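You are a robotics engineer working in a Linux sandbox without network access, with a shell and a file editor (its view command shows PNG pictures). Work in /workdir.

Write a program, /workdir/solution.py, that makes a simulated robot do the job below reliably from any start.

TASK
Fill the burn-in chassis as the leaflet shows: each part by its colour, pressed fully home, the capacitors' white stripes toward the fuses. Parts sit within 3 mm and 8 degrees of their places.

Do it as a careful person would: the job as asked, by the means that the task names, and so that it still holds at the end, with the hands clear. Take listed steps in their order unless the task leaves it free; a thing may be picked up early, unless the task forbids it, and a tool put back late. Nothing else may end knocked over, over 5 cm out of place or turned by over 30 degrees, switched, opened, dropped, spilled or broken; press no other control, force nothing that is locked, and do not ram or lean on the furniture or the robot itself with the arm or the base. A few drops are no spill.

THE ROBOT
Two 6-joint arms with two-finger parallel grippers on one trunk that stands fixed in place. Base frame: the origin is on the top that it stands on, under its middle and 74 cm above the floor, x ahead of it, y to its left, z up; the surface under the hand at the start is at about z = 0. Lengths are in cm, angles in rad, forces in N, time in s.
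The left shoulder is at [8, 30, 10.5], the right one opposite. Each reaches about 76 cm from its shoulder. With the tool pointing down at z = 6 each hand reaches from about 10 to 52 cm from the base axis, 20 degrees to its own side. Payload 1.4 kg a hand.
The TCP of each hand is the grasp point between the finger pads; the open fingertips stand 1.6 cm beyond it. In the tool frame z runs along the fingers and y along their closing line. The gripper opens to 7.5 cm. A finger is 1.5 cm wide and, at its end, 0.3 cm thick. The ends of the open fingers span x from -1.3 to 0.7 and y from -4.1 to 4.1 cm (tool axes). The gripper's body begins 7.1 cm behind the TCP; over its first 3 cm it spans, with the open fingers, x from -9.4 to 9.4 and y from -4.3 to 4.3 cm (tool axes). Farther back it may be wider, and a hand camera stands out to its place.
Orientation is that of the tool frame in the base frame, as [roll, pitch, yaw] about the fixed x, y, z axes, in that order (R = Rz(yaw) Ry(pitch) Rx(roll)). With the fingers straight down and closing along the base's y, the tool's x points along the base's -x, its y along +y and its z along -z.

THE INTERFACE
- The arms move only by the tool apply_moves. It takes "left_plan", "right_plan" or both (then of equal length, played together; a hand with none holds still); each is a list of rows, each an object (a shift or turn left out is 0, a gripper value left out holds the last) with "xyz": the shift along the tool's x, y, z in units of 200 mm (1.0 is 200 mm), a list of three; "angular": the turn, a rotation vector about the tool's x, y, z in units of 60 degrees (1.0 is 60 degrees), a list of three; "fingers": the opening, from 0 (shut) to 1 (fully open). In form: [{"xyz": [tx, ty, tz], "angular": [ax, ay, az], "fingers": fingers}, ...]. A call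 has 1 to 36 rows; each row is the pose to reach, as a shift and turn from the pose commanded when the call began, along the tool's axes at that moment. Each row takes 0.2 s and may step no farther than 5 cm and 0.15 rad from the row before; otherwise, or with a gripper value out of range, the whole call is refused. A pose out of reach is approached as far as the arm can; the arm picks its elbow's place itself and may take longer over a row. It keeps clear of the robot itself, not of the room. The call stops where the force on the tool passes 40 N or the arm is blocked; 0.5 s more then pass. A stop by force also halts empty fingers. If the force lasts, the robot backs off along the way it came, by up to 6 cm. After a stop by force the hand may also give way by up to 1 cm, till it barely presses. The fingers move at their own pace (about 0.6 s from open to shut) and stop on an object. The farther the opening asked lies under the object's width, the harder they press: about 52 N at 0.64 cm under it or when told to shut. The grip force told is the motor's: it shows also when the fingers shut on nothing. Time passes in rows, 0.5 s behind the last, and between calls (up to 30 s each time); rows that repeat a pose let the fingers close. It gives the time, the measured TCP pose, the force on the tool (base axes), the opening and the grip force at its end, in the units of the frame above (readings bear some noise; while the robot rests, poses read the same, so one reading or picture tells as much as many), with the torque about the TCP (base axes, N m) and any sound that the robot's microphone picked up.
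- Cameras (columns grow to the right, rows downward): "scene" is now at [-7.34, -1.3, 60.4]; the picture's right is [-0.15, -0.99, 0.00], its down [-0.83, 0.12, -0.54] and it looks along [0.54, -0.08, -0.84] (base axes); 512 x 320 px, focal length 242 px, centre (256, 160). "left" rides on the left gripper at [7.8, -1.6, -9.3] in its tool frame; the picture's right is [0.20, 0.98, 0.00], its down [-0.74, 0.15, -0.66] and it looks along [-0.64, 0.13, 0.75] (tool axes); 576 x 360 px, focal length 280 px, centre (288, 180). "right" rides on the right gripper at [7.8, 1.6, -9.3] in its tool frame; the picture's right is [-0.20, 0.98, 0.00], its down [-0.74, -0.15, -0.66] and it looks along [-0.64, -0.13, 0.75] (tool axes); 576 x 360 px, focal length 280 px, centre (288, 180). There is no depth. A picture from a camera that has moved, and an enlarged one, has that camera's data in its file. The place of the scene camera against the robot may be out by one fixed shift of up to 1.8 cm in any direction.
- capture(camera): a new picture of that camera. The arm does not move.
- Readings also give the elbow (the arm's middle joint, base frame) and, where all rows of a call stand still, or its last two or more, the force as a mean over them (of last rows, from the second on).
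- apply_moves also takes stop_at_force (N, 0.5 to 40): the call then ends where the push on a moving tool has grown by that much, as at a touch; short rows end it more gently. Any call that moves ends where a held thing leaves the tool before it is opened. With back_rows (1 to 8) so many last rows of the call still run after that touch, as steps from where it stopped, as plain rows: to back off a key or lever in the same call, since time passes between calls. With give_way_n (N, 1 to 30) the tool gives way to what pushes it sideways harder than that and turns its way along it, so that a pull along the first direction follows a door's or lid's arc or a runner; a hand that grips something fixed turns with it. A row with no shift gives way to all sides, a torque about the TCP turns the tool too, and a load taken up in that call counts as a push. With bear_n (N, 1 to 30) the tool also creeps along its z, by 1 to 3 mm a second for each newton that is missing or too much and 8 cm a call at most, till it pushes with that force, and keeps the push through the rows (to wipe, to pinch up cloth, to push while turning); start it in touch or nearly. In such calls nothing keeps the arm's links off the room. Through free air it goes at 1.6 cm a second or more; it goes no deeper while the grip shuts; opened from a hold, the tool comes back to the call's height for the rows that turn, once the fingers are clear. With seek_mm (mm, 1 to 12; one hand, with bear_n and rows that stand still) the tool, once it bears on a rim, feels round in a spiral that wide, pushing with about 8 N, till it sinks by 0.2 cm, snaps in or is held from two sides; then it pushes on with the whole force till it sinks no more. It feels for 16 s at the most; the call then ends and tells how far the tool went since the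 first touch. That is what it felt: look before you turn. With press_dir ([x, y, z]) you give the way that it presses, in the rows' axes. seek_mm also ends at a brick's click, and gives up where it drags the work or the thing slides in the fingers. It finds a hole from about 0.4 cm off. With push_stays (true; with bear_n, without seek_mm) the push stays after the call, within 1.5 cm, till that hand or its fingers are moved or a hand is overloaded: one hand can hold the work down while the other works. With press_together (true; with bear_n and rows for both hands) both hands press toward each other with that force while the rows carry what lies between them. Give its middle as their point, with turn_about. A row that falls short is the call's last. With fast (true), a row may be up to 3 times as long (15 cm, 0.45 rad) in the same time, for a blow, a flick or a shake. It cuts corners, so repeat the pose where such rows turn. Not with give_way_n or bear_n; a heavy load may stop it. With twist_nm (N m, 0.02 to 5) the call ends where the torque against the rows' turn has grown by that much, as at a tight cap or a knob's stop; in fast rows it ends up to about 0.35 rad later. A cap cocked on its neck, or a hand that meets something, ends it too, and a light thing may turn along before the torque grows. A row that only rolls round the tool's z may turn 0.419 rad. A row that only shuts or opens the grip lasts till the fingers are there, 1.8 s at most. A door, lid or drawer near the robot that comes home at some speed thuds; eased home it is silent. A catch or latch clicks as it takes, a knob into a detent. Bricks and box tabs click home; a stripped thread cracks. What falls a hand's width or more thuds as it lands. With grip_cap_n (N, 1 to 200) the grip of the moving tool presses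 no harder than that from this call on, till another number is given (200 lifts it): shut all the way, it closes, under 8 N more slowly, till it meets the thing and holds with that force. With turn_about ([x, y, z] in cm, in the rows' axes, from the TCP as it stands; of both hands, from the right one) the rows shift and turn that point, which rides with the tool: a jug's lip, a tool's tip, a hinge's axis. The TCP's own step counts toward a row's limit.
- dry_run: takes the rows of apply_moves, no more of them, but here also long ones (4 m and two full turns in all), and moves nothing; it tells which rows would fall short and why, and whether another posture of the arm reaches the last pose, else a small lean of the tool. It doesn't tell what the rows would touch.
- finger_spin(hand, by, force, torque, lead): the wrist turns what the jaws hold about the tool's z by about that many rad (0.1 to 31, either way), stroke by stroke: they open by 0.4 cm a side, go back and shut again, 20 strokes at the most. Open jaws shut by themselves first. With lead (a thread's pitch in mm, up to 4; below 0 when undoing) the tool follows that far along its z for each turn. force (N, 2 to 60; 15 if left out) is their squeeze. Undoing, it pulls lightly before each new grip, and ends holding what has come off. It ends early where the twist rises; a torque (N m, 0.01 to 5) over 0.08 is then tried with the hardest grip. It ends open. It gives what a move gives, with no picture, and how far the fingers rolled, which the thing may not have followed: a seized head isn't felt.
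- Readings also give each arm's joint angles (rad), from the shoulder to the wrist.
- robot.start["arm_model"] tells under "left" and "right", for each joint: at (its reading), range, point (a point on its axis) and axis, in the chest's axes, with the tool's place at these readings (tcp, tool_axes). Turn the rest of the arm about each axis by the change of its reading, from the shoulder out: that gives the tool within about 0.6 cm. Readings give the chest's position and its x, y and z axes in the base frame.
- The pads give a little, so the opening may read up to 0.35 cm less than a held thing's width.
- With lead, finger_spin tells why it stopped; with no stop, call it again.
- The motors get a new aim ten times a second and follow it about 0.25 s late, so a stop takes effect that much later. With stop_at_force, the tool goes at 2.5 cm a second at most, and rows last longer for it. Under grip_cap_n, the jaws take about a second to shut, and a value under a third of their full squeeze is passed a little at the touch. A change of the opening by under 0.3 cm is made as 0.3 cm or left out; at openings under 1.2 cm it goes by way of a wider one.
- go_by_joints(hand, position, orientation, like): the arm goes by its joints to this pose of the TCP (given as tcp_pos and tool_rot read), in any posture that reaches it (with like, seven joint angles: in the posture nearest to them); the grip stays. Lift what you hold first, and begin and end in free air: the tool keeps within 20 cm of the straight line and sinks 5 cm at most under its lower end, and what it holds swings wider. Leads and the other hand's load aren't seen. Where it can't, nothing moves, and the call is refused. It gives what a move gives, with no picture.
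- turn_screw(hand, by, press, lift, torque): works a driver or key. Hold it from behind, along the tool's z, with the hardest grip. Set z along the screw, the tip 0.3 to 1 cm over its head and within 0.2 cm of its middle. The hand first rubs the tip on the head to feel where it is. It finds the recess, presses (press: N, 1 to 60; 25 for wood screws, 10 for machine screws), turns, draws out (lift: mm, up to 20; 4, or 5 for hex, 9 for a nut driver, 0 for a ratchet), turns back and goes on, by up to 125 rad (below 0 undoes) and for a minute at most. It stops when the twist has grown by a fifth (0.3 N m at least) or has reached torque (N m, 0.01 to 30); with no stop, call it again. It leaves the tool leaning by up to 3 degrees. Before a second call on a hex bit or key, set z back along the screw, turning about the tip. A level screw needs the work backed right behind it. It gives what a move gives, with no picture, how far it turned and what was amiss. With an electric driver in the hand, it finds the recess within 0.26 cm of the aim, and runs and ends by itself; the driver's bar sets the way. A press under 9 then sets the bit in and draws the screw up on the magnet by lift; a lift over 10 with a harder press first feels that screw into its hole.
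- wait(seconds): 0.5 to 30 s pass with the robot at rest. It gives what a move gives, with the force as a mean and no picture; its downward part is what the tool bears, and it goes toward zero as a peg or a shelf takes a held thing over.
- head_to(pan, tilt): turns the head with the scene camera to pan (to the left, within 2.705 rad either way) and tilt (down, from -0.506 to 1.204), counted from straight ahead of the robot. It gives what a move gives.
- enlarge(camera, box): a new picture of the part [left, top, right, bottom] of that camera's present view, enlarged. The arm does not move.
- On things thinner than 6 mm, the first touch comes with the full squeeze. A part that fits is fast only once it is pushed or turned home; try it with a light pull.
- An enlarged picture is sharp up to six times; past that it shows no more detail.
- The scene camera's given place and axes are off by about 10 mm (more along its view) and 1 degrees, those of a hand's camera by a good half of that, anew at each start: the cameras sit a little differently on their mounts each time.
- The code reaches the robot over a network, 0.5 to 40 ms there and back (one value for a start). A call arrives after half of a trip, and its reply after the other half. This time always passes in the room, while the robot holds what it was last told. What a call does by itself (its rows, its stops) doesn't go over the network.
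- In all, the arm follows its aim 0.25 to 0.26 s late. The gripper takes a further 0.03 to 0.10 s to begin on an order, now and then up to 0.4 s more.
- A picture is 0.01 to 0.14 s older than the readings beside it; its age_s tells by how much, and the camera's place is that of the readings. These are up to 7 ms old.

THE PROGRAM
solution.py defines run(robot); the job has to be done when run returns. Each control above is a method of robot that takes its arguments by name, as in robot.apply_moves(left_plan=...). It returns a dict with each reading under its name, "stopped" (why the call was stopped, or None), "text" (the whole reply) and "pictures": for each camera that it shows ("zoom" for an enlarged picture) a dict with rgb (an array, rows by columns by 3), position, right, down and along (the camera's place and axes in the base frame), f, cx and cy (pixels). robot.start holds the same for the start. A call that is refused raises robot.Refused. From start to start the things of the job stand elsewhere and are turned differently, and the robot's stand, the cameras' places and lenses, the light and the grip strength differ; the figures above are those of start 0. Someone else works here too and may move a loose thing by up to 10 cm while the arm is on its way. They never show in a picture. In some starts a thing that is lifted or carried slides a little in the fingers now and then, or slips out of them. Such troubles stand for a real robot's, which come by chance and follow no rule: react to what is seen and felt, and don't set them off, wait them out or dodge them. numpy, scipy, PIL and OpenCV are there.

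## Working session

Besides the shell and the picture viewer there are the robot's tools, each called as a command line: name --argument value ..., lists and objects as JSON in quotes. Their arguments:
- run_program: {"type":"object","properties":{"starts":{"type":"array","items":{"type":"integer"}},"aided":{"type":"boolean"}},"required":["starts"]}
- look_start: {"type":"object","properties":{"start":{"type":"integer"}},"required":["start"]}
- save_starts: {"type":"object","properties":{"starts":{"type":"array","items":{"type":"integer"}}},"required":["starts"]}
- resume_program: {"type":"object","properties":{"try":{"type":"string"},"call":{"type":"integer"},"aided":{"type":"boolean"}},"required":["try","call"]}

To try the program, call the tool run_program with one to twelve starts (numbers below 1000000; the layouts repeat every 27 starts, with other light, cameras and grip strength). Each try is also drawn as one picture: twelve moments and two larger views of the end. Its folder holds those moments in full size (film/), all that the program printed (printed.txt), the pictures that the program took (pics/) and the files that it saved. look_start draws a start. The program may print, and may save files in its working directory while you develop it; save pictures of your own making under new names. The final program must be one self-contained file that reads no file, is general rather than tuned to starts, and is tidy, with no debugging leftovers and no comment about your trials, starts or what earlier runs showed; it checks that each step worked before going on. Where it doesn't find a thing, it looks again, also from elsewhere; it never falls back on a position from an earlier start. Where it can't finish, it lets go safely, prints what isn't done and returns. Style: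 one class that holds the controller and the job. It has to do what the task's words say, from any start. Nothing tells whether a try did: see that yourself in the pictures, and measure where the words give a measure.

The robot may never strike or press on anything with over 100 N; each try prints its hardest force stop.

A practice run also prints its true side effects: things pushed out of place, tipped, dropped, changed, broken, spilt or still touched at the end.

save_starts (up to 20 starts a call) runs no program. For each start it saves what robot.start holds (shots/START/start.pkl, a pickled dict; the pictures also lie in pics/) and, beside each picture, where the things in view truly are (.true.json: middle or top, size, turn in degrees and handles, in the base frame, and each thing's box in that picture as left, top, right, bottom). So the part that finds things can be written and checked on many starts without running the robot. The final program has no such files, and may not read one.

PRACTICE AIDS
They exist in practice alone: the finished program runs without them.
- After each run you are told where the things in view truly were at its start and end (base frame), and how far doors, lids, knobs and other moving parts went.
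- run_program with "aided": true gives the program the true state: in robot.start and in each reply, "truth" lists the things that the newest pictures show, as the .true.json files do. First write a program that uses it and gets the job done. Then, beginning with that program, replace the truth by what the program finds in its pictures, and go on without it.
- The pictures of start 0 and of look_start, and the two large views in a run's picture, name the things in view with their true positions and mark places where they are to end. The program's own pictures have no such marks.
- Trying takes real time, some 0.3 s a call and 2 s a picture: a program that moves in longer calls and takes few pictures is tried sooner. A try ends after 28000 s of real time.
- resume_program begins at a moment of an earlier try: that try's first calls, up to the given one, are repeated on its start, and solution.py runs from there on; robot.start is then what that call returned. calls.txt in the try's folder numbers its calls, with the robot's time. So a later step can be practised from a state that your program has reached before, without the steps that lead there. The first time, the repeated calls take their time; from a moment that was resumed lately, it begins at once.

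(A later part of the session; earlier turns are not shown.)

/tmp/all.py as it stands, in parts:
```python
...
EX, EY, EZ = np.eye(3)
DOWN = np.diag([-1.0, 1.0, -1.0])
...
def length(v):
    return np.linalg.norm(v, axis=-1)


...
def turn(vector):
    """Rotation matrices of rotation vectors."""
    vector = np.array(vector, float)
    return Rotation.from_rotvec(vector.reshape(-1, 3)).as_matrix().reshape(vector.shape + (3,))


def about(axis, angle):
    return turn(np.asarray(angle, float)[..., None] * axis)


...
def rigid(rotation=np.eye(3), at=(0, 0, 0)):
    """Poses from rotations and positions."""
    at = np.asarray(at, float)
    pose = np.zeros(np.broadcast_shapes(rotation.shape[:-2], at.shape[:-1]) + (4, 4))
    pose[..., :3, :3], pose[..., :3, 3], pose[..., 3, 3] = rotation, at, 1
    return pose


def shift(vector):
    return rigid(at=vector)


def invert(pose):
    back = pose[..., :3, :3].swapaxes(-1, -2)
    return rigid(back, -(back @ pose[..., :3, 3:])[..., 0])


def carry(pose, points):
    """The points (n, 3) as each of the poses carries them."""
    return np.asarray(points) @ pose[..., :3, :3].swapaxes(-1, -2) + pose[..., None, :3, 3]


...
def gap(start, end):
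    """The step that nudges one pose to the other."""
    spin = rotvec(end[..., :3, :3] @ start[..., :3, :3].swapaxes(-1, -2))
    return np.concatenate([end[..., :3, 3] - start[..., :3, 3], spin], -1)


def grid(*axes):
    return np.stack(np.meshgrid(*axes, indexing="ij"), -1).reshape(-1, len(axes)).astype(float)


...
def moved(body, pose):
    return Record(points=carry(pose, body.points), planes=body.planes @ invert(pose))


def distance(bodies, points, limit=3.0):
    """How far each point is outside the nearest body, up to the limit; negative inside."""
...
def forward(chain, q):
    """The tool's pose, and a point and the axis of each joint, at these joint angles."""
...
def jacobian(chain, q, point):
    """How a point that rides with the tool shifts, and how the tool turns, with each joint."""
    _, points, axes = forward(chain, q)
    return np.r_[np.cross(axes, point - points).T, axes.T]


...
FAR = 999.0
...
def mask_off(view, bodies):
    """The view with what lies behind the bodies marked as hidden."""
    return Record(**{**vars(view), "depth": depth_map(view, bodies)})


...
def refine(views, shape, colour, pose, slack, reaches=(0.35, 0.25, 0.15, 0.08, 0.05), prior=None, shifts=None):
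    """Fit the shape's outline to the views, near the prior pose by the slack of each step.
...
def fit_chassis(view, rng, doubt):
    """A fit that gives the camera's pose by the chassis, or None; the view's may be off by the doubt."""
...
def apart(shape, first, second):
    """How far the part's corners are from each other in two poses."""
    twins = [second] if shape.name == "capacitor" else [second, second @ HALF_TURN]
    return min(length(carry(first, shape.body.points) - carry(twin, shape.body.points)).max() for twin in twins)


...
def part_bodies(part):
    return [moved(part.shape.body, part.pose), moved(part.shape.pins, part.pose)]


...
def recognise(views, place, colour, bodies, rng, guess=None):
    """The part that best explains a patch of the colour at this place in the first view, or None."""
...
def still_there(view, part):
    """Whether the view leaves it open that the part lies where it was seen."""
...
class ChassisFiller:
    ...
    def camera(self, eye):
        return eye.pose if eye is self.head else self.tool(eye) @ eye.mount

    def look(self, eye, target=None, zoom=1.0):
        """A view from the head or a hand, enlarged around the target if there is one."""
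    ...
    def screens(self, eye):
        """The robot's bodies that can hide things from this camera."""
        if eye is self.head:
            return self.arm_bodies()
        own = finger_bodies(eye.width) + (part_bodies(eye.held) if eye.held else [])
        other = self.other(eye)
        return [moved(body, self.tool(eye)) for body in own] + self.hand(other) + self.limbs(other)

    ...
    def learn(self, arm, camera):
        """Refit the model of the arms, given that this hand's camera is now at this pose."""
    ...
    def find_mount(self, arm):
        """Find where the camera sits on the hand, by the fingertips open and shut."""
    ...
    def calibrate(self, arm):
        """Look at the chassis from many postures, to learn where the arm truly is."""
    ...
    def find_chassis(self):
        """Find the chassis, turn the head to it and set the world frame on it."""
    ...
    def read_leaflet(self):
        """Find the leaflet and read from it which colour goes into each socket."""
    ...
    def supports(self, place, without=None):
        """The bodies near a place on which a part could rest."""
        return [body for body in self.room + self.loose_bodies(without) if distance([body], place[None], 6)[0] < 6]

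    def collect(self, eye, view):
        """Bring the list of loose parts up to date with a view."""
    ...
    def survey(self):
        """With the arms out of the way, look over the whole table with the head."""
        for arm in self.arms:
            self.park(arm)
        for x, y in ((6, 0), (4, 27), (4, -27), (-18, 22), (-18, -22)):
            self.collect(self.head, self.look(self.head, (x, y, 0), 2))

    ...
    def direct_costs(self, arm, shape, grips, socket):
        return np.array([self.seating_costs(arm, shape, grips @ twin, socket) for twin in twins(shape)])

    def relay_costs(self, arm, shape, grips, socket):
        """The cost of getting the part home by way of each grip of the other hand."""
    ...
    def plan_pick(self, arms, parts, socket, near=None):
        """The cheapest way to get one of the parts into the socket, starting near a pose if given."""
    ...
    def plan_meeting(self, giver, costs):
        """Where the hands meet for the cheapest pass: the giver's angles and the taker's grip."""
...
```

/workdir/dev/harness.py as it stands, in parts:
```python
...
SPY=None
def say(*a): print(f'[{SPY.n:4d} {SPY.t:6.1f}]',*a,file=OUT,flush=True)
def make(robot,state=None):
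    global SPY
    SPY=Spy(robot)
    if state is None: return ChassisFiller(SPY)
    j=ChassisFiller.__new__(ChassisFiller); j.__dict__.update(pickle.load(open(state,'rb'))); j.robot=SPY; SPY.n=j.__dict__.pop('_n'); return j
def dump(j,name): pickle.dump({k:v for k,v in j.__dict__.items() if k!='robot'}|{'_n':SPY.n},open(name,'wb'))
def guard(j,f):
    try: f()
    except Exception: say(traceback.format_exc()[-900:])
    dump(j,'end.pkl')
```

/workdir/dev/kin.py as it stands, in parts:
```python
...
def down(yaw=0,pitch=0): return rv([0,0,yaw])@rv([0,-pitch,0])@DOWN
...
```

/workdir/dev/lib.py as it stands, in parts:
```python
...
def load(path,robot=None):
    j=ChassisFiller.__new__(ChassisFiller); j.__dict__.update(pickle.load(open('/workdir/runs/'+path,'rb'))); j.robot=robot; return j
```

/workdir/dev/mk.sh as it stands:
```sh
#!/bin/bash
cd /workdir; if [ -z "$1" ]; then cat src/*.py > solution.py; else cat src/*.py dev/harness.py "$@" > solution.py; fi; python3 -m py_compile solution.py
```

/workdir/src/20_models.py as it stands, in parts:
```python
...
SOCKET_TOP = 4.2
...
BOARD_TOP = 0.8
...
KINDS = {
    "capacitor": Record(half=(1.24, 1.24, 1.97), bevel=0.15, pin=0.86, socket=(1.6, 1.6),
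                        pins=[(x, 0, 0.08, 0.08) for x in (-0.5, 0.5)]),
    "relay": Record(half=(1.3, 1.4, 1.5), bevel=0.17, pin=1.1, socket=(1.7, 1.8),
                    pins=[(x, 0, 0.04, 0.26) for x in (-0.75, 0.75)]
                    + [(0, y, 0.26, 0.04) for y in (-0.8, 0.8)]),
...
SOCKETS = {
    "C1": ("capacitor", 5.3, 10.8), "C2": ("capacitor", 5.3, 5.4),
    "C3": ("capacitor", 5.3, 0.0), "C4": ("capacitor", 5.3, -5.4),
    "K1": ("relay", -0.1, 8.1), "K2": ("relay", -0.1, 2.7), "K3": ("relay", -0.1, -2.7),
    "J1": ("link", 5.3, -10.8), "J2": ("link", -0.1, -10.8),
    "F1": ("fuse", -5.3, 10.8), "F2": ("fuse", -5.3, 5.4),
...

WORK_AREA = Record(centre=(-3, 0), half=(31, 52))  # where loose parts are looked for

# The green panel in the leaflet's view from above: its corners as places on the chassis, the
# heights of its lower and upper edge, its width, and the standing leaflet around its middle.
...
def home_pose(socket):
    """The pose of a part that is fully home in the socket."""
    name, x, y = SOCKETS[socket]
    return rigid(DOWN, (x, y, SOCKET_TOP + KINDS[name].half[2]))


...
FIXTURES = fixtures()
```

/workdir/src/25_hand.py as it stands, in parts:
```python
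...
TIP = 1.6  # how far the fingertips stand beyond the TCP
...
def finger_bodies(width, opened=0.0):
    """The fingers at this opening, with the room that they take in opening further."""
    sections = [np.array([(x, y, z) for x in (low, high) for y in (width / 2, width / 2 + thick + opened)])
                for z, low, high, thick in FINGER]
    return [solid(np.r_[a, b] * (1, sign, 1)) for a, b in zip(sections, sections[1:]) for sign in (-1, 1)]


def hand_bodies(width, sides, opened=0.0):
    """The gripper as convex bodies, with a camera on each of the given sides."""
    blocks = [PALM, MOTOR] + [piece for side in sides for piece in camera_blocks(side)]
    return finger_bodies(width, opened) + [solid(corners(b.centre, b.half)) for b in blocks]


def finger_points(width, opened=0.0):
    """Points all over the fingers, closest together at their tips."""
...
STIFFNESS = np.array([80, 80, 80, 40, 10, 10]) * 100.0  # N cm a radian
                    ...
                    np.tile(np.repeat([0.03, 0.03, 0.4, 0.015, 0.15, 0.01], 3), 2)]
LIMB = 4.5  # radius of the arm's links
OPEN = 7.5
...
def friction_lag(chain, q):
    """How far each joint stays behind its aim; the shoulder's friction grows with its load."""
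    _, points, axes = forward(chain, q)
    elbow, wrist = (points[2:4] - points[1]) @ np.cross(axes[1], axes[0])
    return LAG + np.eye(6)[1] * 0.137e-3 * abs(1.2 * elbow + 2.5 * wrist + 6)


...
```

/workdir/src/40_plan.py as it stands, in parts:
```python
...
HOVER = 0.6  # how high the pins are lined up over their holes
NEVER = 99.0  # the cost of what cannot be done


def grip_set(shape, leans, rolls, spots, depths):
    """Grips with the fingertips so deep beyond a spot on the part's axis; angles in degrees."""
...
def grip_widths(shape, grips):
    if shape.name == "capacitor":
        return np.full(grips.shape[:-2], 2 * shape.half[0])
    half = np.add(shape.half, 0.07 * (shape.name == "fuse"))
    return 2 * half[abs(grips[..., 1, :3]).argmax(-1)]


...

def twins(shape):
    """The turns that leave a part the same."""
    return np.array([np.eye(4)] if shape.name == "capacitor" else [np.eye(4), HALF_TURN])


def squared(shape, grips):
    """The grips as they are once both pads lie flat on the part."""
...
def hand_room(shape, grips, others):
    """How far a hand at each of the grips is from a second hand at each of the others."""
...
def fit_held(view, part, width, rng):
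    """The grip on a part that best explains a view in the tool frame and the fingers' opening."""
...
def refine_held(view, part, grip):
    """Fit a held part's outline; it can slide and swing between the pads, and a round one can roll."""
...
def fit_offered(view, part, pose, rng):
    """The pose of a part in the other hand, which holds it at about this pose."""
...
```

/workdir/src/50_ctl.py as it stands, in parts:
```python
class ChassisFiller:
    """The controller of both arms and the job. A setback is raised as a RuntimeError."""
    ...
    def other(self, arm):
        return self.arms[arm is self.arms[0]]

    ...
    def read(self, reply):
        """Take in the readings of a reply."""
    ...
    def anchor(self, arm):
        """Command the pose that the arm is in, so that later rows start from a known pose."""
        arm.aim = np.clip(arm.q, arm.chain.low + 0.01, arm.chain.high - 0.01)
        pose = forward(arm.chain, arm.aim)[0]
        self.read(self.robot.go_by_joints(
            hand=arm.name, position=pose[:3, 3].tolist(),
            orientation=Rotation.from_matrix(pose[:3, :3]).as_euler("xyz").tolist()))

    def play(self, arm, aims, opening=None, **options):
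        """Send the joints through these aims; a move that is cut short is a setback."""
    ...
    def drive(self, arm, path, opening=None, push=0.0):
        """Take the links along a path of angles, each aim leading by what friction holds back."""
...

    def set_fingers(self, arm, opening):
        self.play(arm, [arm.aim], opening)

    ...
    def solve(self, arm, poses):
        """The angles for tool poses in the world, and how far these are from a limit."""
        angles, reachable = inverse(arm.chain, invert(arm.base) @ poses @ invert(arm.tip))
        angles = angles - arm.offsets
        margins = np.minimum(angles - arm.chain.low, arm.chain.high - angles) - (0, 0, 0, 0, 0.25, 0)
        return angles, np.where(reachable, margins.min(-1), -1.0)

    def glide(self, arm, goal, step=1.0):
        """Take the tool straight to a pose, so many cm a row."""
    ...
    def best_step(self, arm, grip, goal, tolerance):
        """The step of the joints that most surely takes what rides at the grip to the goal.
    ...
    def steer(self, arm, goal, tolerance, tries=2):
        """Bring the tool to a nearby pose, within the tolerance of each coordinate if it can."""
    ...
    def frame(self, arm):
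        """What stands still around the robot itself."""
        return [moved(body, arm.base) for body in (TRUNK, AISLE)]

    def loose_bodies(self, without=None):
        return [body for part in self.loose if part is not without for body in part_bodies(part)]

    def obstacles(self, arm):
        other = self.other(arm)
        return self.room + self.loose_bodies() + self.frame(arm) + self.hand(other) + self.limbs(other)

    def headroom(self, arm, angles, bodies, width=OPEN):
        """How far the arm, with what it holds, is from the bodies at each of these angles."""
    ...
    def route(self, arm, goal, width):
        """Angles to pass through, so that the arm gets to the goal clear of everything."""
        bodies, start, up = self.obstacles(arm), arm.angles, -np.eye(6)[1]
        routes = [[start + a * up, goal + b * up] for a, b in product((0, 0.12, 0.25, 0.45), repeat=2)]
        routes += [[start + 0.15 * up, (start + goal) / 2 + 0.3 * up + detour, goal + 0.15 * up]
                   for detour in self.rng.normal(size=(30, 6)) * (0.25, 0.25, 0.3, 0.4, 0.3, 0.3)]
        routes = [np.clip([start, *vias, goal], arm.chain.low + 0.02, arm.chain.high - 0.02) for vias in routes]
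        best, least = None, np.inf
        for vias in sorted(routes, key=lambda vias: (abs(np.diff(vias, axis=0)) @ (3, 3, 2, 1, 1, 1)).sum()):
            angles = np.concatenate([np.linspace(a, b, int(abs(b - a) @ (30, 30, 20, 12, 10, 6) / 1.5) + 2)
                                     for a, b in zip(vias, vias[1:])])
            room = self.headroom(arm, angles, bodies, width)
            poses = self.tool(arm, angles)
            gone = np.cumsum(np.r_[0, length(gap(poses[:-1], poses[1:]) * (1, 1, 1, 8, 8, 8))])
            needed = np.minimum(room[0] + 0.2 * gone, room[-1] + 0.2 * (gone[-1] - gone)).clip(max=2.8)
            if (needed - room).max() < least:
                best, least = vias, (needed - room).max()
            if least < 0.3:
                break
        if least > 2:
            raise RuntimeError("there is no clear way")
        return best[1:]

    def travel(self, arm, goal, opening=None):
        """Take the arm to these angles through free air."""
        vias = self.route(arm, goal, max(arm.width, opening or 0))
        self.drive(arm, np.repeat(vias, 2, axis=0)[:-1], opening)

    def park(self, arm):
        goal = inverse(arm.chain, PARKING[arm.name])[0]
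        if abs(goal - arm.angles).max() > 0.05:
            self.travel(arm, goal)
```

```bash
cd /workdir && cat > src/70_job.py <<'E'

    # ------------------------------------------------------------ picking up and passing on

    def forget(self, part):
        self.loose = [other for other in self.loose if other is not part]

    def locate(self, arm, part):
        """Bring the record of a loose part up to date by the hand's camera."""
        place, bodies = part.pose[:3, 3], self.room + self.screens(arm) + self.loose_bodies(part)
        view = mask_off(self.look(arm, place, 2), bodies)
        found = recognise([view, part.view], place, part.colour, self.supports(place, part), self.rng, part.pose)
        if found is None or length(found.pose[:3, 3] - place) > 3:
            self.forget(part)
            raise RuntimeError("a part is no longer where it was")
        vars(part).update(vars(found))

    def stand_off(self, arm, tool, back):
        """The angles that keep the tool so far back from a pose, or as far as the arm can."""
        angles, margins = self.solve(arm, tool @ shift(np.linspace(-back, -3, 8)[:, None] * EZ))
        return angles[np.argmax(margins > 0.03)]

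    def close_on(self, arm, part, tool):
        """Slide the open fingers over a part, from just in front of it, and shut them."""
        self.glide(arm, tool, 0.6)
        self.steer(arm, tool, GRASP_TOLERANCE, 1)
        miss = gap(np.eye(4), invert(tool) @ self.tool(arm))
        if (abs(miss[:3]) > 0.45).any():
            raise RuntimeError("the fingers did not get round the part")
        grip = squared(part.shape, invert(self.tool(arm)) @ part.pose)
        self.set_fingers(arm, 0)
        if abs(arm.width + 0.08 - grip_widths(part.shape, grip)) > 0.4:
            raise RuntimeError("the fingers did not close on the part")
        return Record(shape=part.shape, colour=part.colour, pose=grip)

    def check_grip(self, arm):
        """Look whether the part is between the fingers, and how it sits there."""
        part = arm.held
        view = self.look(arm, (self.tool(arm) @ part.pose)[:3, 3], 1.8)
        view.pose = arm.mount
        fit = fit_held(mask_off(view, finger_bodies(arm.width)), part, arm.width, self.rng)
        if fit.score < 0.15:
            raise RuntimeError("the part is not seen in the fingers")
        part.pose = fit.pose

    def pick(self, plan):
        """Look at the part from close by, take hold of it and lift it."""
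        arm, part = plan.arm, plan.part
        kind = part.shape, part.colour
        self.park(self.other(arm))
        for _ in range(3):
            looked = plan.tool
            self.travel(arm, self.stand_off(arm, looked, entry(part.shape, plan.grip) + 3), plan.opening + 1)
            self.locate(arm, part)
            plan = self.plan_pick([arm], [part], plan.socket, looked)
            if plan is None or part.shape is not kind[0] or part.colour != kind[1]:
                raise RuntimeError("the part does not lie as it seemed to")
            if length(gap(looked, plan.tool) * (1, 1, 1, 4, 4, 4)) < 2.5:
                break
        else:
            raise RuntimeError("the part looks different from each side")
        self.set_fingers(arm, plan.opening)
        before = plan.tool @ shift(-(entry(part.shape, plan.grip) + 0.5) * EZ)
        self.glide(arm, before)
        self.steer(arm, before, GRASP_TOLERANCE)
        bodies = self.room + self.screens(arm) + self.loose_bodies(part)
        if not still_there(mask_off(self.look(arm, part.pose[:3, 3], 1.6), bodies), part):
            self.forget(part)
            raise RuntimeError("a part is no longer where it was")
        arm.held = self.close_on(arm, part, plan.tool)
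        self.forget(part)
        self.glide(arm, shift(2.5 * EZ) @ self.tool(arm), 0.5)
        self.check_grip(arm)

    def find_offered(self, taker, pose):
        """The pose of the part in the other hand, by this hand's camera."""
        giver = self.other(taker)
        part, view = giver.held, self.look(taker, pose[:3, 3], 1.8)
        own = [moved(body, self.tool(taker)) for body in finger_bodies(taker.width)]
        for _ in range(2):
            hand = [moved(body, pose @ invert(part.pose)) for body in hand_bodies(giver.width, [giver.side])]
            fit = fit_offered(mask_off(view, own + hand), part, pose, self.rng)
            pose = fit.pose
        if fit.matched < 15 or fit.share < 0.3:
            raise RuntimeError("the part is not seen in the other hand")
        return pose

    def hand_over(self, giver, costs):
        """Pass the part to the other hand, by the cheapest of its grips that can be had."""
        taker, shape = self.other(giver), giver.held.shape
        self.park(taker)
        holding, grip = self.plan_meeting(giver, costs)
        self.travel(giver, holding)
        self.check_grip(giver)
        if hand_room(shape, giver.held.pose[None], grip[None])[0, 0] < 0.1:
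            raise RuntimeError("the part has slid in the fingers")
        pose = self.tool(giver) @ giver.held.pose
        self.travel(taker, self.stand_off(taker, pose @ invert(grip), 7), grip_widths(shape, grip) + 1.0)
        for back in (2.0, 0.4):
            pose = self.find_offered(taker, pose)
            before = pose @ invert(grip) @ shift(-(entry(shape, grip) + back) * EZ)
            self.glide(taker, before)
        self.steer(taker, before, GRASP_TOLERANCE)
        offered = Record(shape=shape, colour=giver.held.colour, pose=pose)
        taker.held, giver.held = self.close_on(taker, offered, pose @ invert(grip)), None
        self.release(giver, -self.tool(giver)[:3, 2] * 4.5)
        self.check_grip(taker)
        self.park(giver)

    def release(self, arm, way):
        """Open the fingers a little and take them away."""
        self.relax(arm)
        self.set_fingers(arm, arm.width + 0.8)
        arm.held = None
        self.glide(arm, shift(way) @ self.tool(arm), 0.7)

    def put_down(self, arm):
        """Lay the held part down on a free place."""
        part, bodies = arm.held, self.obstacles(arm)
        places = self.rng.uniform((-24, -32, 0), (12, 32, 0), (600, 3))
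        places[:, 2] = BOARD_TOP * (distance(FIXTURES[1:2], places) < 0)
        places = places[distance(bodies[2:], places + EZ, 6) > 4.5]
        places = places[abs(distance(FIXTURES[1:2], places * (1, 1, 0) - EZ * 0.5)) > 0.45]
        spins = about(EZ, self.rng.uniform(-np.pi, np.pi, len(places))) @ turn(
            self.rng.normal(size=places.shape) * 0.25) @ DOWN
        points = np.concatenate([finger_points(arm.width)] + [body.points for body in part_bodies(part)])
        lowest = (spins[:, 2] @ points.T).min(1)
        tools = rigid(spins, places + (0.1 - lowest)[:, None] * EZ)
        angles, margins = self.solve(arm, np.array([shift(3 * EZ) @ tools, tools]))
        fine = np.flatnonzero((margins.min(0) > 0.05) & (self.headroom(arm, angles[0], bodies, 4) > 2))
        if not len(fine):
            raise RuntimeError("there is no free place for the part")
        poses = tools[fine] @ part.pose
        best = fine[np.argmin(poses[:, 2, 3] - places[fine, 2] - 0.02 * poses[:, 0, 3])]
        self.travel(arm, angles[0, best])
        self.glide(arm, tools[best], 0.5)
        self.release(arm, 4 * EZ)

    # ------------------------------------------------------------ seating

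    def sight_chassis(self, arm, doubt=0.3):
        """A view from a hand over the chassis, set in its true place by the sockets."""
        view = self.look(arm)
        bodies = self.room[len(FIXTURES):] + self.loose_bodies() + self.screens(arm)
        fit = fit_chassis(mask_off(view, bodies), self.rng, doubt)
        if fit is None:
            raise RuntimeError("the sockets are not seen")
        view.pose = fit.camera
        return view

    def sight_pins(self, arm, bias):
        """The true pose of the tool, and that of the pins' tips in its frame."""
        view, part = self.sight_chassis(arm), arm.held
        tool, view.pose = view.pose @ invert(arm.mount), arm.mount
        fit = refine_held(mask_off(view, finger_bodies(arm.width)), part, part.pose)
        if fit.share < 0.4 or apart(part.shape, fit.pose, part.pose) > 0.2:
            self.check_grip(arm)
        else:
            part.pose = fit.pose
        return tool, shift(bias) @ part.pose @ shift(part.shape.tips.mean(0))

    def sinking(self, arm, angles, tips, depth):
        """The step of the shoulder alone that takes the pins so far down."""
        rate = np.diff((self.tool(arm, angles + np.outer((0, 0.01), SHOULDER)) @ tips)[:, 2, 3]) / 0.01
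        return -depth / rate * SHOULDER

    def line_up(self, arm, socket, bias):
        """Hold the pins over their holes, so that lowering the arm from its shoulder takes them in."""
        shape = arm.held.shape
        touch = home_pose(socket) @ shift(-shape.half[2] * EZ @ np.diag([1, 1, -1]))
        for allowed in np.linspace(0.035, 0.08, 9):
            tool, tips = self.sight_pins(arm, bias)
            drift = self.tool(arm) @ invert(tool)
            height = (tool @ tips)[2, 3] - SOCKET_TOP
            landing = invert(drift) @ self.tool(arm, arm.angles + self.sinking(arm, arm.angles, tips, height)) @ tips
            pins = shape.tips * (1, 1, 0)
            miss = length((carry(landing, pins) - carry(touch, pins))[:, :2]).max()
            if miss < allowed and height < HOVER + 0.5 and landing[2, 2] < -0.997:
                break
            angles, margin = self.solve(arm, drift @ touch @ invert(tips))
            if margin < -0.03:
                raise RuntimeError("the socket is out of reach with this grip")
            goal = self.tool(arm, angles - self.sinking(arm, angles, tips, HOVER)) @ tips
            step = self.best_step(arm, tips, goal, SEAT_TOLERANCE)
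            self.drive(arm, np.linspace(arm.angles, arm.angles + step, 4)[1:])
            self.relax(arm)
        return tips, height

    def press(self, arm, tips, force):
        """Push the pins straight down with this force for a moment, then ease off."""
        point = (forward(arm.chain, arm.q)[0] @ tips)[:3, 3]
        give = -jacobian(arm.chain, arm.q, point)[2] / STIFFNESS
        forces = np.r_[np.linspace(0, force, int(force / 3) + 2), [force] * 4, np.linspace(force, 0, 5)]
        self.play(arm, arm.aim + forces[1:, None] * give)

    def enter(self, arm, socket):
        """Get the pins into their holes; gives the pose of their tips in the tool frame."""
        bias = np.zeros(3)
        for _ in range(6):
            tips, height = self.line_up(arm, socket, bias)
            step = self.sinking(arm, arm.angles, tips, height + 0.7)
            self.drive(arm, np.linspace(arm.angles, arm.angles + step, 9)[1:])
            self.press(arm, tips, 6)
            tool, tips = self.sight_pins(arm, bias)
            depth = SOCKET_TOP - (tool @ tips)[2, 3]
            if depth > 0.35:
                return tips
            # The pins stand on the socket, which tells how far they are from the camera.
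            sight = tips[:3, 3] - arm.mount[:3, 3]
            bias = (bias + sight * depth / (tool[2, :3] @ sight)).clip(-0.3, 0.3)
            step = self.sinking(arm, arm.angles, tips, -HOVER)
            self.drive(arm, np.linspace(arm.angles, arm.angles + step, 4)[1:])
            self.relax(arm)
        raise RuntimeError("the pins do not find their holes")

    def proudness(self, arm, part, socket):
        """How far the part in the socket stands above its place, by the hand's camera."""
        view = self.sight_chassis(arm)
        tool = view.pose @ invert(arm.mount)
        bodies = self.room[len(FIXTURES):] + [moved(body, tool) for body in finger_bodies(arm.width)]
        return seated_height(mask_off(view, bodies), part, socket)

    def seat(self, arm, socket):
        """Put the held part into the socket, press it home and let go."""
        part, home = arm.held, home_pose(socket)
        self.park(self.other(arm))
        for height in (2.0, 0.4):
            costs = self.direct_costs(arm, part.shape, part.pose[None], socket)[:, 0]
            if costs.min() >= NEVER:
                raise RuntimeError("the part cannot be seated with this grip")
            part.pose = part.pose @ twins(part.shape)[costs.argmin()]
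            tool = shift((KINDS[part.shape.name].pin + HOVER + height) * EZ) @ home @ invert(part.pose)
            self.travel(arm, self.solve(arm, tool)[0])
            if height > 1:
                self.learn(arm, self.sight_chassis(arm, 0.6).pose)
                self.check_grip(arm)
        self.relax(arm)
        tips = self.enter(arm, socket)
        for force in (27, 31, 34):
            height = (self.tool(arm) @ part.pose)[2, 3] - home[2, 3]
            self.glide(arm, shift(-height * EZ) @ self.tool(arm), 0.2)
            self.press(arm, tips, force)
            if self.proudness(arm, part, socket) < 0.12:
                break
        else:
            raise RuntimeError("the part does not go home")
        self.release(arm, 3 * EZ)
        if self.proudness(arm, part, socket) > 0.2:
            raise RuntimeError("the part did not stay home")
        part.pose = home
        self.placed[socket] = part
        self.room.append(moved(part.shape.body, home))

    # ------------------------------------------------------------ the job

    def deliver(self, arm, socket):
        """Pass the held part from hand to hand until it can be seated, and seat it."""
        for _ in range(5):
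            shape, grip = arm.held.shape, arm.held.pose[None]
            onward = self.relay_costs(arm, shape, grip, socket)[0]
            if self.direct_costs(arm, shape, grip, socket).min() < min(onward.min(), NEVER):
                return self.seat(arm, socket)
            self.hand_over(arm, onward)
            arm = self.other(arm)
        raise RuntimeError("no grip was found that seats the part")

    def spares(self, socket):
        """The loose parts that belong in the socket."""
        return [part for part in self.loose
                if part.shape.name == SOCKETS[socket][0] and part.colour == self.wanted[socket]]

    def search(self, socket):
        """Plan how to fill the socket; where that fails, look again, from ever more places."""
        stops = [None, None] + [part.pose[:3, 3] for part in self.loose if part.colour == self.wanted[socket]]
        for i, place in enumerate(stops + list(TOUR)):
            if i == 1:
                self.survey()
            if place is not None:
                self.look_closer(place)
            plan = self.plan_pick(self.arms, self.spares(socket), socket)
            if plan:
                return plan
        return None

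    def look_closer(self, place):
        """Look at a place on the table with a hand's camera."""
        for arm in sorted(self.arms, key=lambda arm: arm.side * place[1]):
            self.park(self.other(arm))
            sights = self.sights(arm, place, 18, 28, 3.5)
            if len(sights):
                self.travel(arm, sights[np.argmin(length(sights - arm.angles))])
                self.loose = [part for part in self.loose if length(part.pose[:3, 3] - place) > 1]
                return self.collect(arm, self.look(arm))

    def recover(self):
        """After a setback, get both hands into free air, with the part if it is still held."""
        for arm in sorted(self.arms, key=lambda arm: arm.held is not None):
            try:
                if arm.held and arm.width < 0.6:
                    arm.held = None
                if arm.held is None and arm.opening < 0.5:
                    self.set_fingers(arm, arm.width + 0.8)
                if self.headroom(arm, arm.angles[None], self.obstacles(arm), arm.width)[0] < 1.5:
                    tool = self.tool(arm)
                    self.glide(arm, shift(2.5 * EZ if arm.held else -3.5 * tool[:3, 2]) @ tool, 0.5)
                if arm.held is None:
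                    self.park(arm)
            except RuntimeError as setback:
                print("Setback in backing off:", setback)

    def fill(self, name):
        """Fill the sockets for one kind of part; gives whether all of them are filled."""
        sockets = [socket for socket in SOCKETS if SOCKETS[socket][0] == name and socket not in self.placed]
        setbacks = holding = 0
        while sockets and setbacks < 14:
            arm = next((arm for arm in self.arms if arm.held), None)
            try:
                if arm and holding > 2:
                    self.put_down(arm)
                    self.survey()
                elif arm:
                    self.check_grip(arm)
                    self.deliver(arm, sockets[0])
                else:
                    holding, plan = 0, self.search(sockets[0])
                    if plan is None:
                        sockets.append(sockets.pop(0))
                        setbacks += 4
                        continue
                    plan.part.misses += 1
                    self.pick(plan)
                    self.deliver(plan.arm, sockets[0])
            except (RuntimeError, self.robot.Refused) as setback:
                print(f"Setback with {sockets[0]}:", setback)
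                setbacks, holding = setbacks + 1, holding + 1
                self.recover()
            sockets = [socket for socket in sockets if socket not in self.placed]
        return not sockets

    def prepare(self):
        """Find the chassis, the leaflet and the parts, and learn where the hands truly are."""
        for arm in self.arms:
            self.anchor(arm)
        for arm in self.arms:
            self.park(arm)
        self.find_chassis()
        self.read_leaflet()
        self.survey()
        for arm in self.arms:
            self.find_mount(arm)
            self.calibrate(arm)
            self.park(arm)

    def work(self):
        """Do the job in the leaflet's order, and leave with the hands empty and clear."""
        try:
            self.prepare()
            for name in KINDS:
                self.fill(name)
        except (RuntimeError, self.robot.Refused) as setback:
            print("Cannot go on:", setback)
        for arm in self.arms:
            try:
                if arm.held:
                    self.put_down(arm)
                self.park(arm)
            except (RuntimeError, self.robot.Refused) as setback:
                print(f"The {arm.name} hand is not clear:", setback)
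        missing = [socket for socket in SOCKETS if socket not in self.placed]
        print("Not filled: " + ", ".join(missing) if missing else "All parts are home.")
E
cat > src/90_run.py <<'E'


def run(robot):
    ChassisFiller(robot).work()
E
python3 - <<'E'
import re
def sub(f,a,b,n=1):
    s=open(f).read(); assert a in s,(f,a); open(f,'w').write(s.replace(a,b,n))
sub('src/70_job.py',"touch = home_pose(socket) @ shift(-shape.half[2] * EZ @ np.diag([1, 1, -1]))","touch = home_pose(socket) @ shift(shape.half[2] * EZ)")
sub('src/40_plan.py',"NEVER = 99.0  # the cost of what cannot be done\n","""NEVER = 99.0  # the cost of what cannot be done
GRASP_TOLERANCE = np.array([0.08, 0.08, 0.1, 0.03, 0.03, 0.03])
SEAT_TOLERANCE = np.array([0.02, 0.02, 0.12, 0.018, 0.018, 0.018])
""")
sub('src/40_plan.py',"def twins(shape):",'''def entry(shape, grip):
    """How far the fingertips go past the nearest point of the part to get to the grip."""
    return TIP - carry(grip, np.r_[shape.body.points, shape.tips])[:, 2].min()


def twins(shape):''')
s=open('src/40_plan.py').read()
s+='''

def seated_height(view, part, socket):
    """How far a part in the socket stands above its place; far if it is not seen there."""
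    home = home_pose(socket)
    poses = shift(np.arange(0, 2, 0.1)[:, None] * EZ) @ home
    ratings = rate(view, part.shape, part.colour, home)(poses, part.shape.fine)
    fit = refine([view], part.shape, part.colour, poses[ratings.argmax()], [0.04, 0.04, 0.5, 0.02, 0.02, 0.05],
                 (0.2, 0.12, 0.08, 0.05))
    return fit.pose[2, 3] - home[2, 3] if fit.share > 0.3 and ratings.max() > 0.15 else FAR
'''
open('src/40_plan.py','w').write(s)
sub('src/25_hand.py',"LIMB = 4.5","SHOULDER = np.eye(6)[1]\nLIMB = 4.5")
sub('src/25_hand.py',"LAG + np.eye(6)[1] *","LAG + SHOULDER *")
sub('src/50_ctl.py',"arm.angles, -np.eye(6)[1]","arm.angles, -SHOULDER")
sub('src/50_ctl.py',"    def set_fingers(self",'''    def relax(self, arm):
        """Aim each joint at where it is, so that it does not creep on."""
        self.play(arm, [arm.q])

    def set_fingers(self''')
sub('src/20_models.py',"  # where loose parts are looked for\n","  # where loose parts are looked for\nTOUR = grid((8, -6, -20), (22, -22, 36, -36, 0), [1])  # where the hands' cameras look for them\n")
E
cat > dev/trace.py <<'E'


# ---- dev tracing of the whole job
def gd(g): return 'lean%4.0f roll%4.0f at %s'%(np.degrees(np.arctan2(g[0,2],g[2,2])),np.degrees(np.arctan2(g[1,0],g[1,1])),g[:3,3])
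def truth_of(part,pose,j):
    if not SPY.truth: return ''
    org=j.__dict__.get('_org')
    c=[t for t in SPY.truth if part.colour in t['name'] and part.shape.name in t['name']]
    if not c or org is None: return ''
    k=KINDS[part.shape.name]; mid=carry(pose,[[0,0,k.pin/2]])[0]+org
    P=np.array([t.get('middle',t.get('top')) for t in c],float); return 'err %s'%(mid-P[length(P-mid).argmin()])
def trace(j,keep=False):
    C=ChassisFiller; G=globals()
    def wrap(name,pre=None,post=None):
        f=getattr(C,name)
        def g(self,*a,**k):
            if pre: pre(*a,**k)
            r=f(self,*a,**k)
            if post: post(r,*a,**k)
            return r
        setattr(C,name,g)
    def wrapf(name,post):
        f=G[name]
        def g(*a,**k):
            r=f(*a,**k); post(r,*a,**k); return r
        G[name]=g
    def org():
        c=invert(j.stand)[:2,3]; cand=np.array([(37.5,-6),(37.5,-11),(37.5,-16),(32.5,-21),(32.5,-11),(32.5,-16),(32.5,-6),(37.5,-21)]); j._org=np.r_[cand[length(cand-c).argmin()],0]
    wrap('find_chassis',post=lambda r:org())
    wrap('prepare',post=lambda r:say('prepared',[(p.colour[:3],p.shape.name[:3],round(p.merit/p.shape.area,2)) for p in j.loose]))
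    wrap('survey',post=lambda r:say('survey',len(j.loose)))
    wrap('look_closer',pre=lambda p:say('look_closer',p))
    def ck(tag):
        j._c=j.__dict__.get('_c',0)+1; dump(j,f's{SPY.n}.pkl'); return tag
    wrap('pick',pre=lambda p:say(ck('PICK'),p.socket,p.arm.name,p.part.colour,p.part.pose[:3,3],'cost %.2f onward %.2f'%(p.cost,p.onward),gd(p.grip),'tilt %.0f open %.1f'%(np.degrees(np.arccos(-p.tool[2,2])),p.opening)))
    wrap('locate',post=lambda r,arm,p:say('  located',p.colour,p.shape.name,p.pose[:3,3],p.pose[:3,2],'m %.2f'%(p.merit/p.shape.area),truth_of(p,p.pose,j)))
    wrap('close_on',post=lambda r,arm,p,tool:say('  closed',arm.name,'w %.2f'%arm.width,gd(r.pose),'miss',gap(np.eye(4),invert(tool)@j.tool(arm))[:3]))
    wrapf('fit_held',lambda r,view,p,w,rng:say('  held',gd(r.pose),'score %.2f share %.2f moved %.2f'%(r.score,r.share,apart(p.shape,r.pose,p.pose))))
    wrap('check_grip',post=lambda r,arm:(lambda t:t and say('      ',t))(truth_of(arm.held,j.tool(arm)@arm.held.pose,j)))
    wrap('hand_over',pre=lambda g,c:say(ck('PASS'),g.name,'cost %.2f'%c.min()))
    wrap('plan_meeting',post=lambda r,g,c:say('  meeting',r[0],gd(r[1]),'room %.2f'%hand_room(g.held.shape,g.held.pose[None],r[1][None])[0,0]))
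    wrap('find_offered',post=lambda r,t,p:say('  offered',gap(p,r)*[1,1,1,57,57,57]))
    wrap('seat',pre=lambda arm,s:say(ck('SEAT'),s,arm.name,gd(arm.held.pose)),post=lambda r,arm,s:say('DONE',s,truth_of(j.placed[s],home_pose(s),j)))
    def pins(r,arm,bias):
        P=r[0]@r[1]; s=min(SOCKETS,key=lambda s:length(P[:2,3]-SOCKETS[s][1:])); T=home_pose(s)@shift(arm.held.shape.half[2]*EZ)
        say('    pins',gap(T,P)*[10,10,10,57,57,57],'grip',arm.held.pose[:3,3],truth_of(arm.held,r[0]@shift(bias)@arm.held.pose,j))
    wrap('sight_pins',post=pins)
    wrap('press',pre=lambda arm,t,f:say('  press',f))
    wrap('proudness',post=lambda r,arm,p,s:say('  proud %.2f'%r,'kin %.2f'%((j.tool(arm)@p.pose)[2,3]-home_pose(s)[2,3]),truth_of(p,home_pose(s),j)))
    wrap('put_down',pre=lambda arm:say(ck('PUT'),arm.name))
    G['print']=lambda *a,**k:(builtins.print(*a,**k) if k else say('**',*a))
import builtins
E
cat > dev/f1.py <<'E'
def run(robot):
    j=make(robot); trace(j)
    def go():
        j.prepare(); j.fill('capacitor')
    guard(j,go)
E
dev/mk.sh dev/trace.py dev/f1.py; python3 - <<'E'
import json,glob
f=sorted(glob.glob('/workdir/shots/0/pics/*.true.json'))[0]; d=json.load(open(f)); print(type(d), str(d)[:500])
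E
```

```text
<class 'dict'> {'time_s': 0.0, 'things': [{'name': 'blue plug-in capacitor', 'centre': [41.9, 12.6, 2.1], 'size': [2.5, 2.5, 4.8], 'yaw': 155.0, 'tilt': 90, 'foot_top_z': [0.3, 3.8], 'box': [0, 28, 82, 92]}, {'name': 'brown plug-in capacitor', 'centre': [42.6, 25.7, 2.1], 'size': [2.5, 2.5, 4.8], 'yaw': 135.0, 'tilt': 90, 'foot_top_z': [0.6, 3.5], 'box': [200, 74, 263, 144]}, {'name': 'brown plug-in capacitor', 'centre': [43.1, -26.2, 2.1], 'size': [2.5, 2.5, 4.8], 'yaw': 7.0, 'tilt': 90, 'foot_top_z': [0.7, 3
```

```bash
cd /workdir && sed -i "s/t.get('middle',t.get('top'))/t['centre']/" dev/trace.py && python3 - <<'E'
def sub(f,a,b,n=1):
    s=open(f).read(); assert a in s,(f,a); open(f,'w').write(s.replace(a,b,n))
sub('src/70_job.py',"""                print("Setback in backing off:", setback)
""","""                print("Setback in backing off:", setback)
        if not any(arm.held for arm in self.arms):
            self.survey()
""")
E
dev/mk.sh dev/trace.py dev/f1.py
```

```text
(no output)
```

run_program --starts '[0,5]' --aided true

```text
start 0: the program ran to its end; ended at 1229 s after 1259 calls; force stops 0; side effects: burn capacitor2 is still touched; picture: runs/024_start0/film.png
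truly, at the start (base frame, cm): blue plug-in capacitor middle [41.9, 12.6, 2.1], turned 155.0 degrees; brown plug-in capacitor middle [42.6, 25.7, 2.1], turned 135.0 degrees; brown plug-in capacitor middle [43.1, -26.2, 2.1], turned 7.0 degrees; blue plug-in capacitor middle [43.0, -36.1, 2.1], turned 147.0 degrees; orange plug-in relay middle [38.5, 13.0, 3.6], turned -90.0 degrees; orange plug-in relay middle [51.0, 20.1, 2.1], turned -89.0 degrees; orange plug-in relay middle [38.5, -25.0, 3.6], turned -90.0 degrees; red shorting link middle [53.5, -37.7, 1.2], turned 73.0 degrees; red shorting link middle [30.5, -31.5, 3.1], turned -90.0 degrees; yellow blade fuse middle [30.5, -25.0, 3.1], turned -90.0 degrees; blue blade fuse middle [32.0, 9.8, 2.0], turned -179.0 degrees; yellow blade fuse middle [31.3, 26.7, 1.3], turned -123.0 degrees; blue blade fuse middle [26.9, 21.0, 1.3], turned 152.0 degrees; burn-in chassis middle [37.5, -6.0, 2.5], turned -90.0 degrees; burn-in kit board middle [36.5, -6.0, 1.3], turned -90.0 degrees; burn-in leaflet middle [63.5, -13.0, 13.3], turned -90.0 degrees
truly, at the end (base frame, cm): blue plug-in capacitor middle [41.9, 12.6, 2.0], turned 156.0 degrees; brown plug-in capacitor middle [18.7, 16.8, 1.2], turned -168.0 degrees; brown plug-in capacitor middle [43.4, -1.0, 7.1], turned -90.0 degrees; blue plug-in capacitor middle [42.8, 4.8, 5.8], turned -90.0 degrees; orange plug-in relay middle [38.5, 13.0, 3.6], turned -90.0 degrees; orange plug-in relay middle [38.5, -25.0, 3.6], turned -90.0 degrees; red shorting link middle [53.5, -37.7, 0.9], turned 75.0 degrees; red shorting link middle [30.5, -31.5, 3.1], turned -90.0 degrees; yellow blade fuse middle [30.5, -25.0, 3.1], turned -90.0 degrees; blue blade fuse middle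 [32.0, 9.9, 2.0], turned 180.0 degrees; blue blade fuse middle [26.9, 20.9, 1.3], turned 152.0 degrees; burn-in chassis middle [37.5, -6.0, 2.5], turned -90.0 degrees; burn-in kit board middle [36.5, -6.0, 1.3], turned -90.0 degrees; burn-in leaflet middle [63.5, -13.0, 13.3], turned -90.0 degrees

start 5: the program ran to its end; ended at 436 s after 369 calls; force stops 0; side effects: none; picture: runs/024_start5/film.png
truly, at the start (base frame, cm): blue plug-in capacitor middle [50.3, -0.9, 2.1], turned -117.0 degrees; brown plug-in capacitor middle [51.6, 7.0, 2.1], turned -156.0 degrees; brown plug-in capacitor middle [49.9, -35.0, 2.0], turned 170.0 degrees; blue plug-in capacitor middle [41.4, -39.7, 2.0], turned -176.0 degrees; orange plug-in relay middle [38.5, 3.0, 3.6], turned -90.0 degrees; orange plug-in relay middle [38.4, 14.8, 2.1], turned -143.0 degrees; orange plug-in relay middle [38.5, -35.0, 3.6], turned -90.0 degrees; red shorting link middle [46.2, -49.0, 1.4], turned -55.0 degrees; red shorting link middle [34.8, -39.6, 1.4], turned 73.0 degrees; yellow blade fuse middle [30.5, -35.0, 3.1], turned -90.0 degrees; blue blade fuse middle [30.5, 3.0, 3.1], turned -90.0 degrees; yellow blade fuse middle [30.0, 16.8, 1.3], turned -106.0 degrees; blue blade fuse middle [20.0, 3.6, 1.1], turned -145.0 degrees; burn-in chassis middle [37.5, -16.0, 2.5], turned -90.0 degrees; burn-in kit board middle [36.5, -16.0, 1.3], turned -90.0 degrees; burn-in leaflet middle [63.5, -23.0, 13.3], turned -90.0 degrees
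truly, at the end (base frame, cm): blue plug-in capacitor middle [50.3, -0.9, 2.1], turned -117.0 degrees; brown plug-in capacitor middle [51.6, 7.0, 2.1], turned -156.0 degrees; brown plug-in capacitor middle [49.9, -35.0, 2.0], turned 170.0 degrees; blue plug-in capacitor middle [41.4, -39.7, 2.0], turned -176.0 degrees; orange plug-in relay middle [38.5, 3.0, 3.6], turned -90.0 degrees; orange plug-in relay middle [38.4, 14.8, 2.1], turned -143.0 degrees; orange plug-in relay middle [38.5, -35.0, 3.6], turned -90.0 degrees; red shorting link middle [46.2, -49.0, 1.4], turned -55.0 degrees; red shorting link middle [34.8, -39.6, 1.4], turned 73.0 degrees; yellow blade fuse middle [30.5, -35.0, 3.1], turned -90.0 degrees; blue blade fuse middle [30.5, 3.0, 3.1], turned -90.0 degrees; yellow blade fuse middle [30.0, 16.8, 1.3], turned -106.0 degrees; blue blade fuse middle [20.0, 3.6, 1.1], turned -145.0 degrees
```

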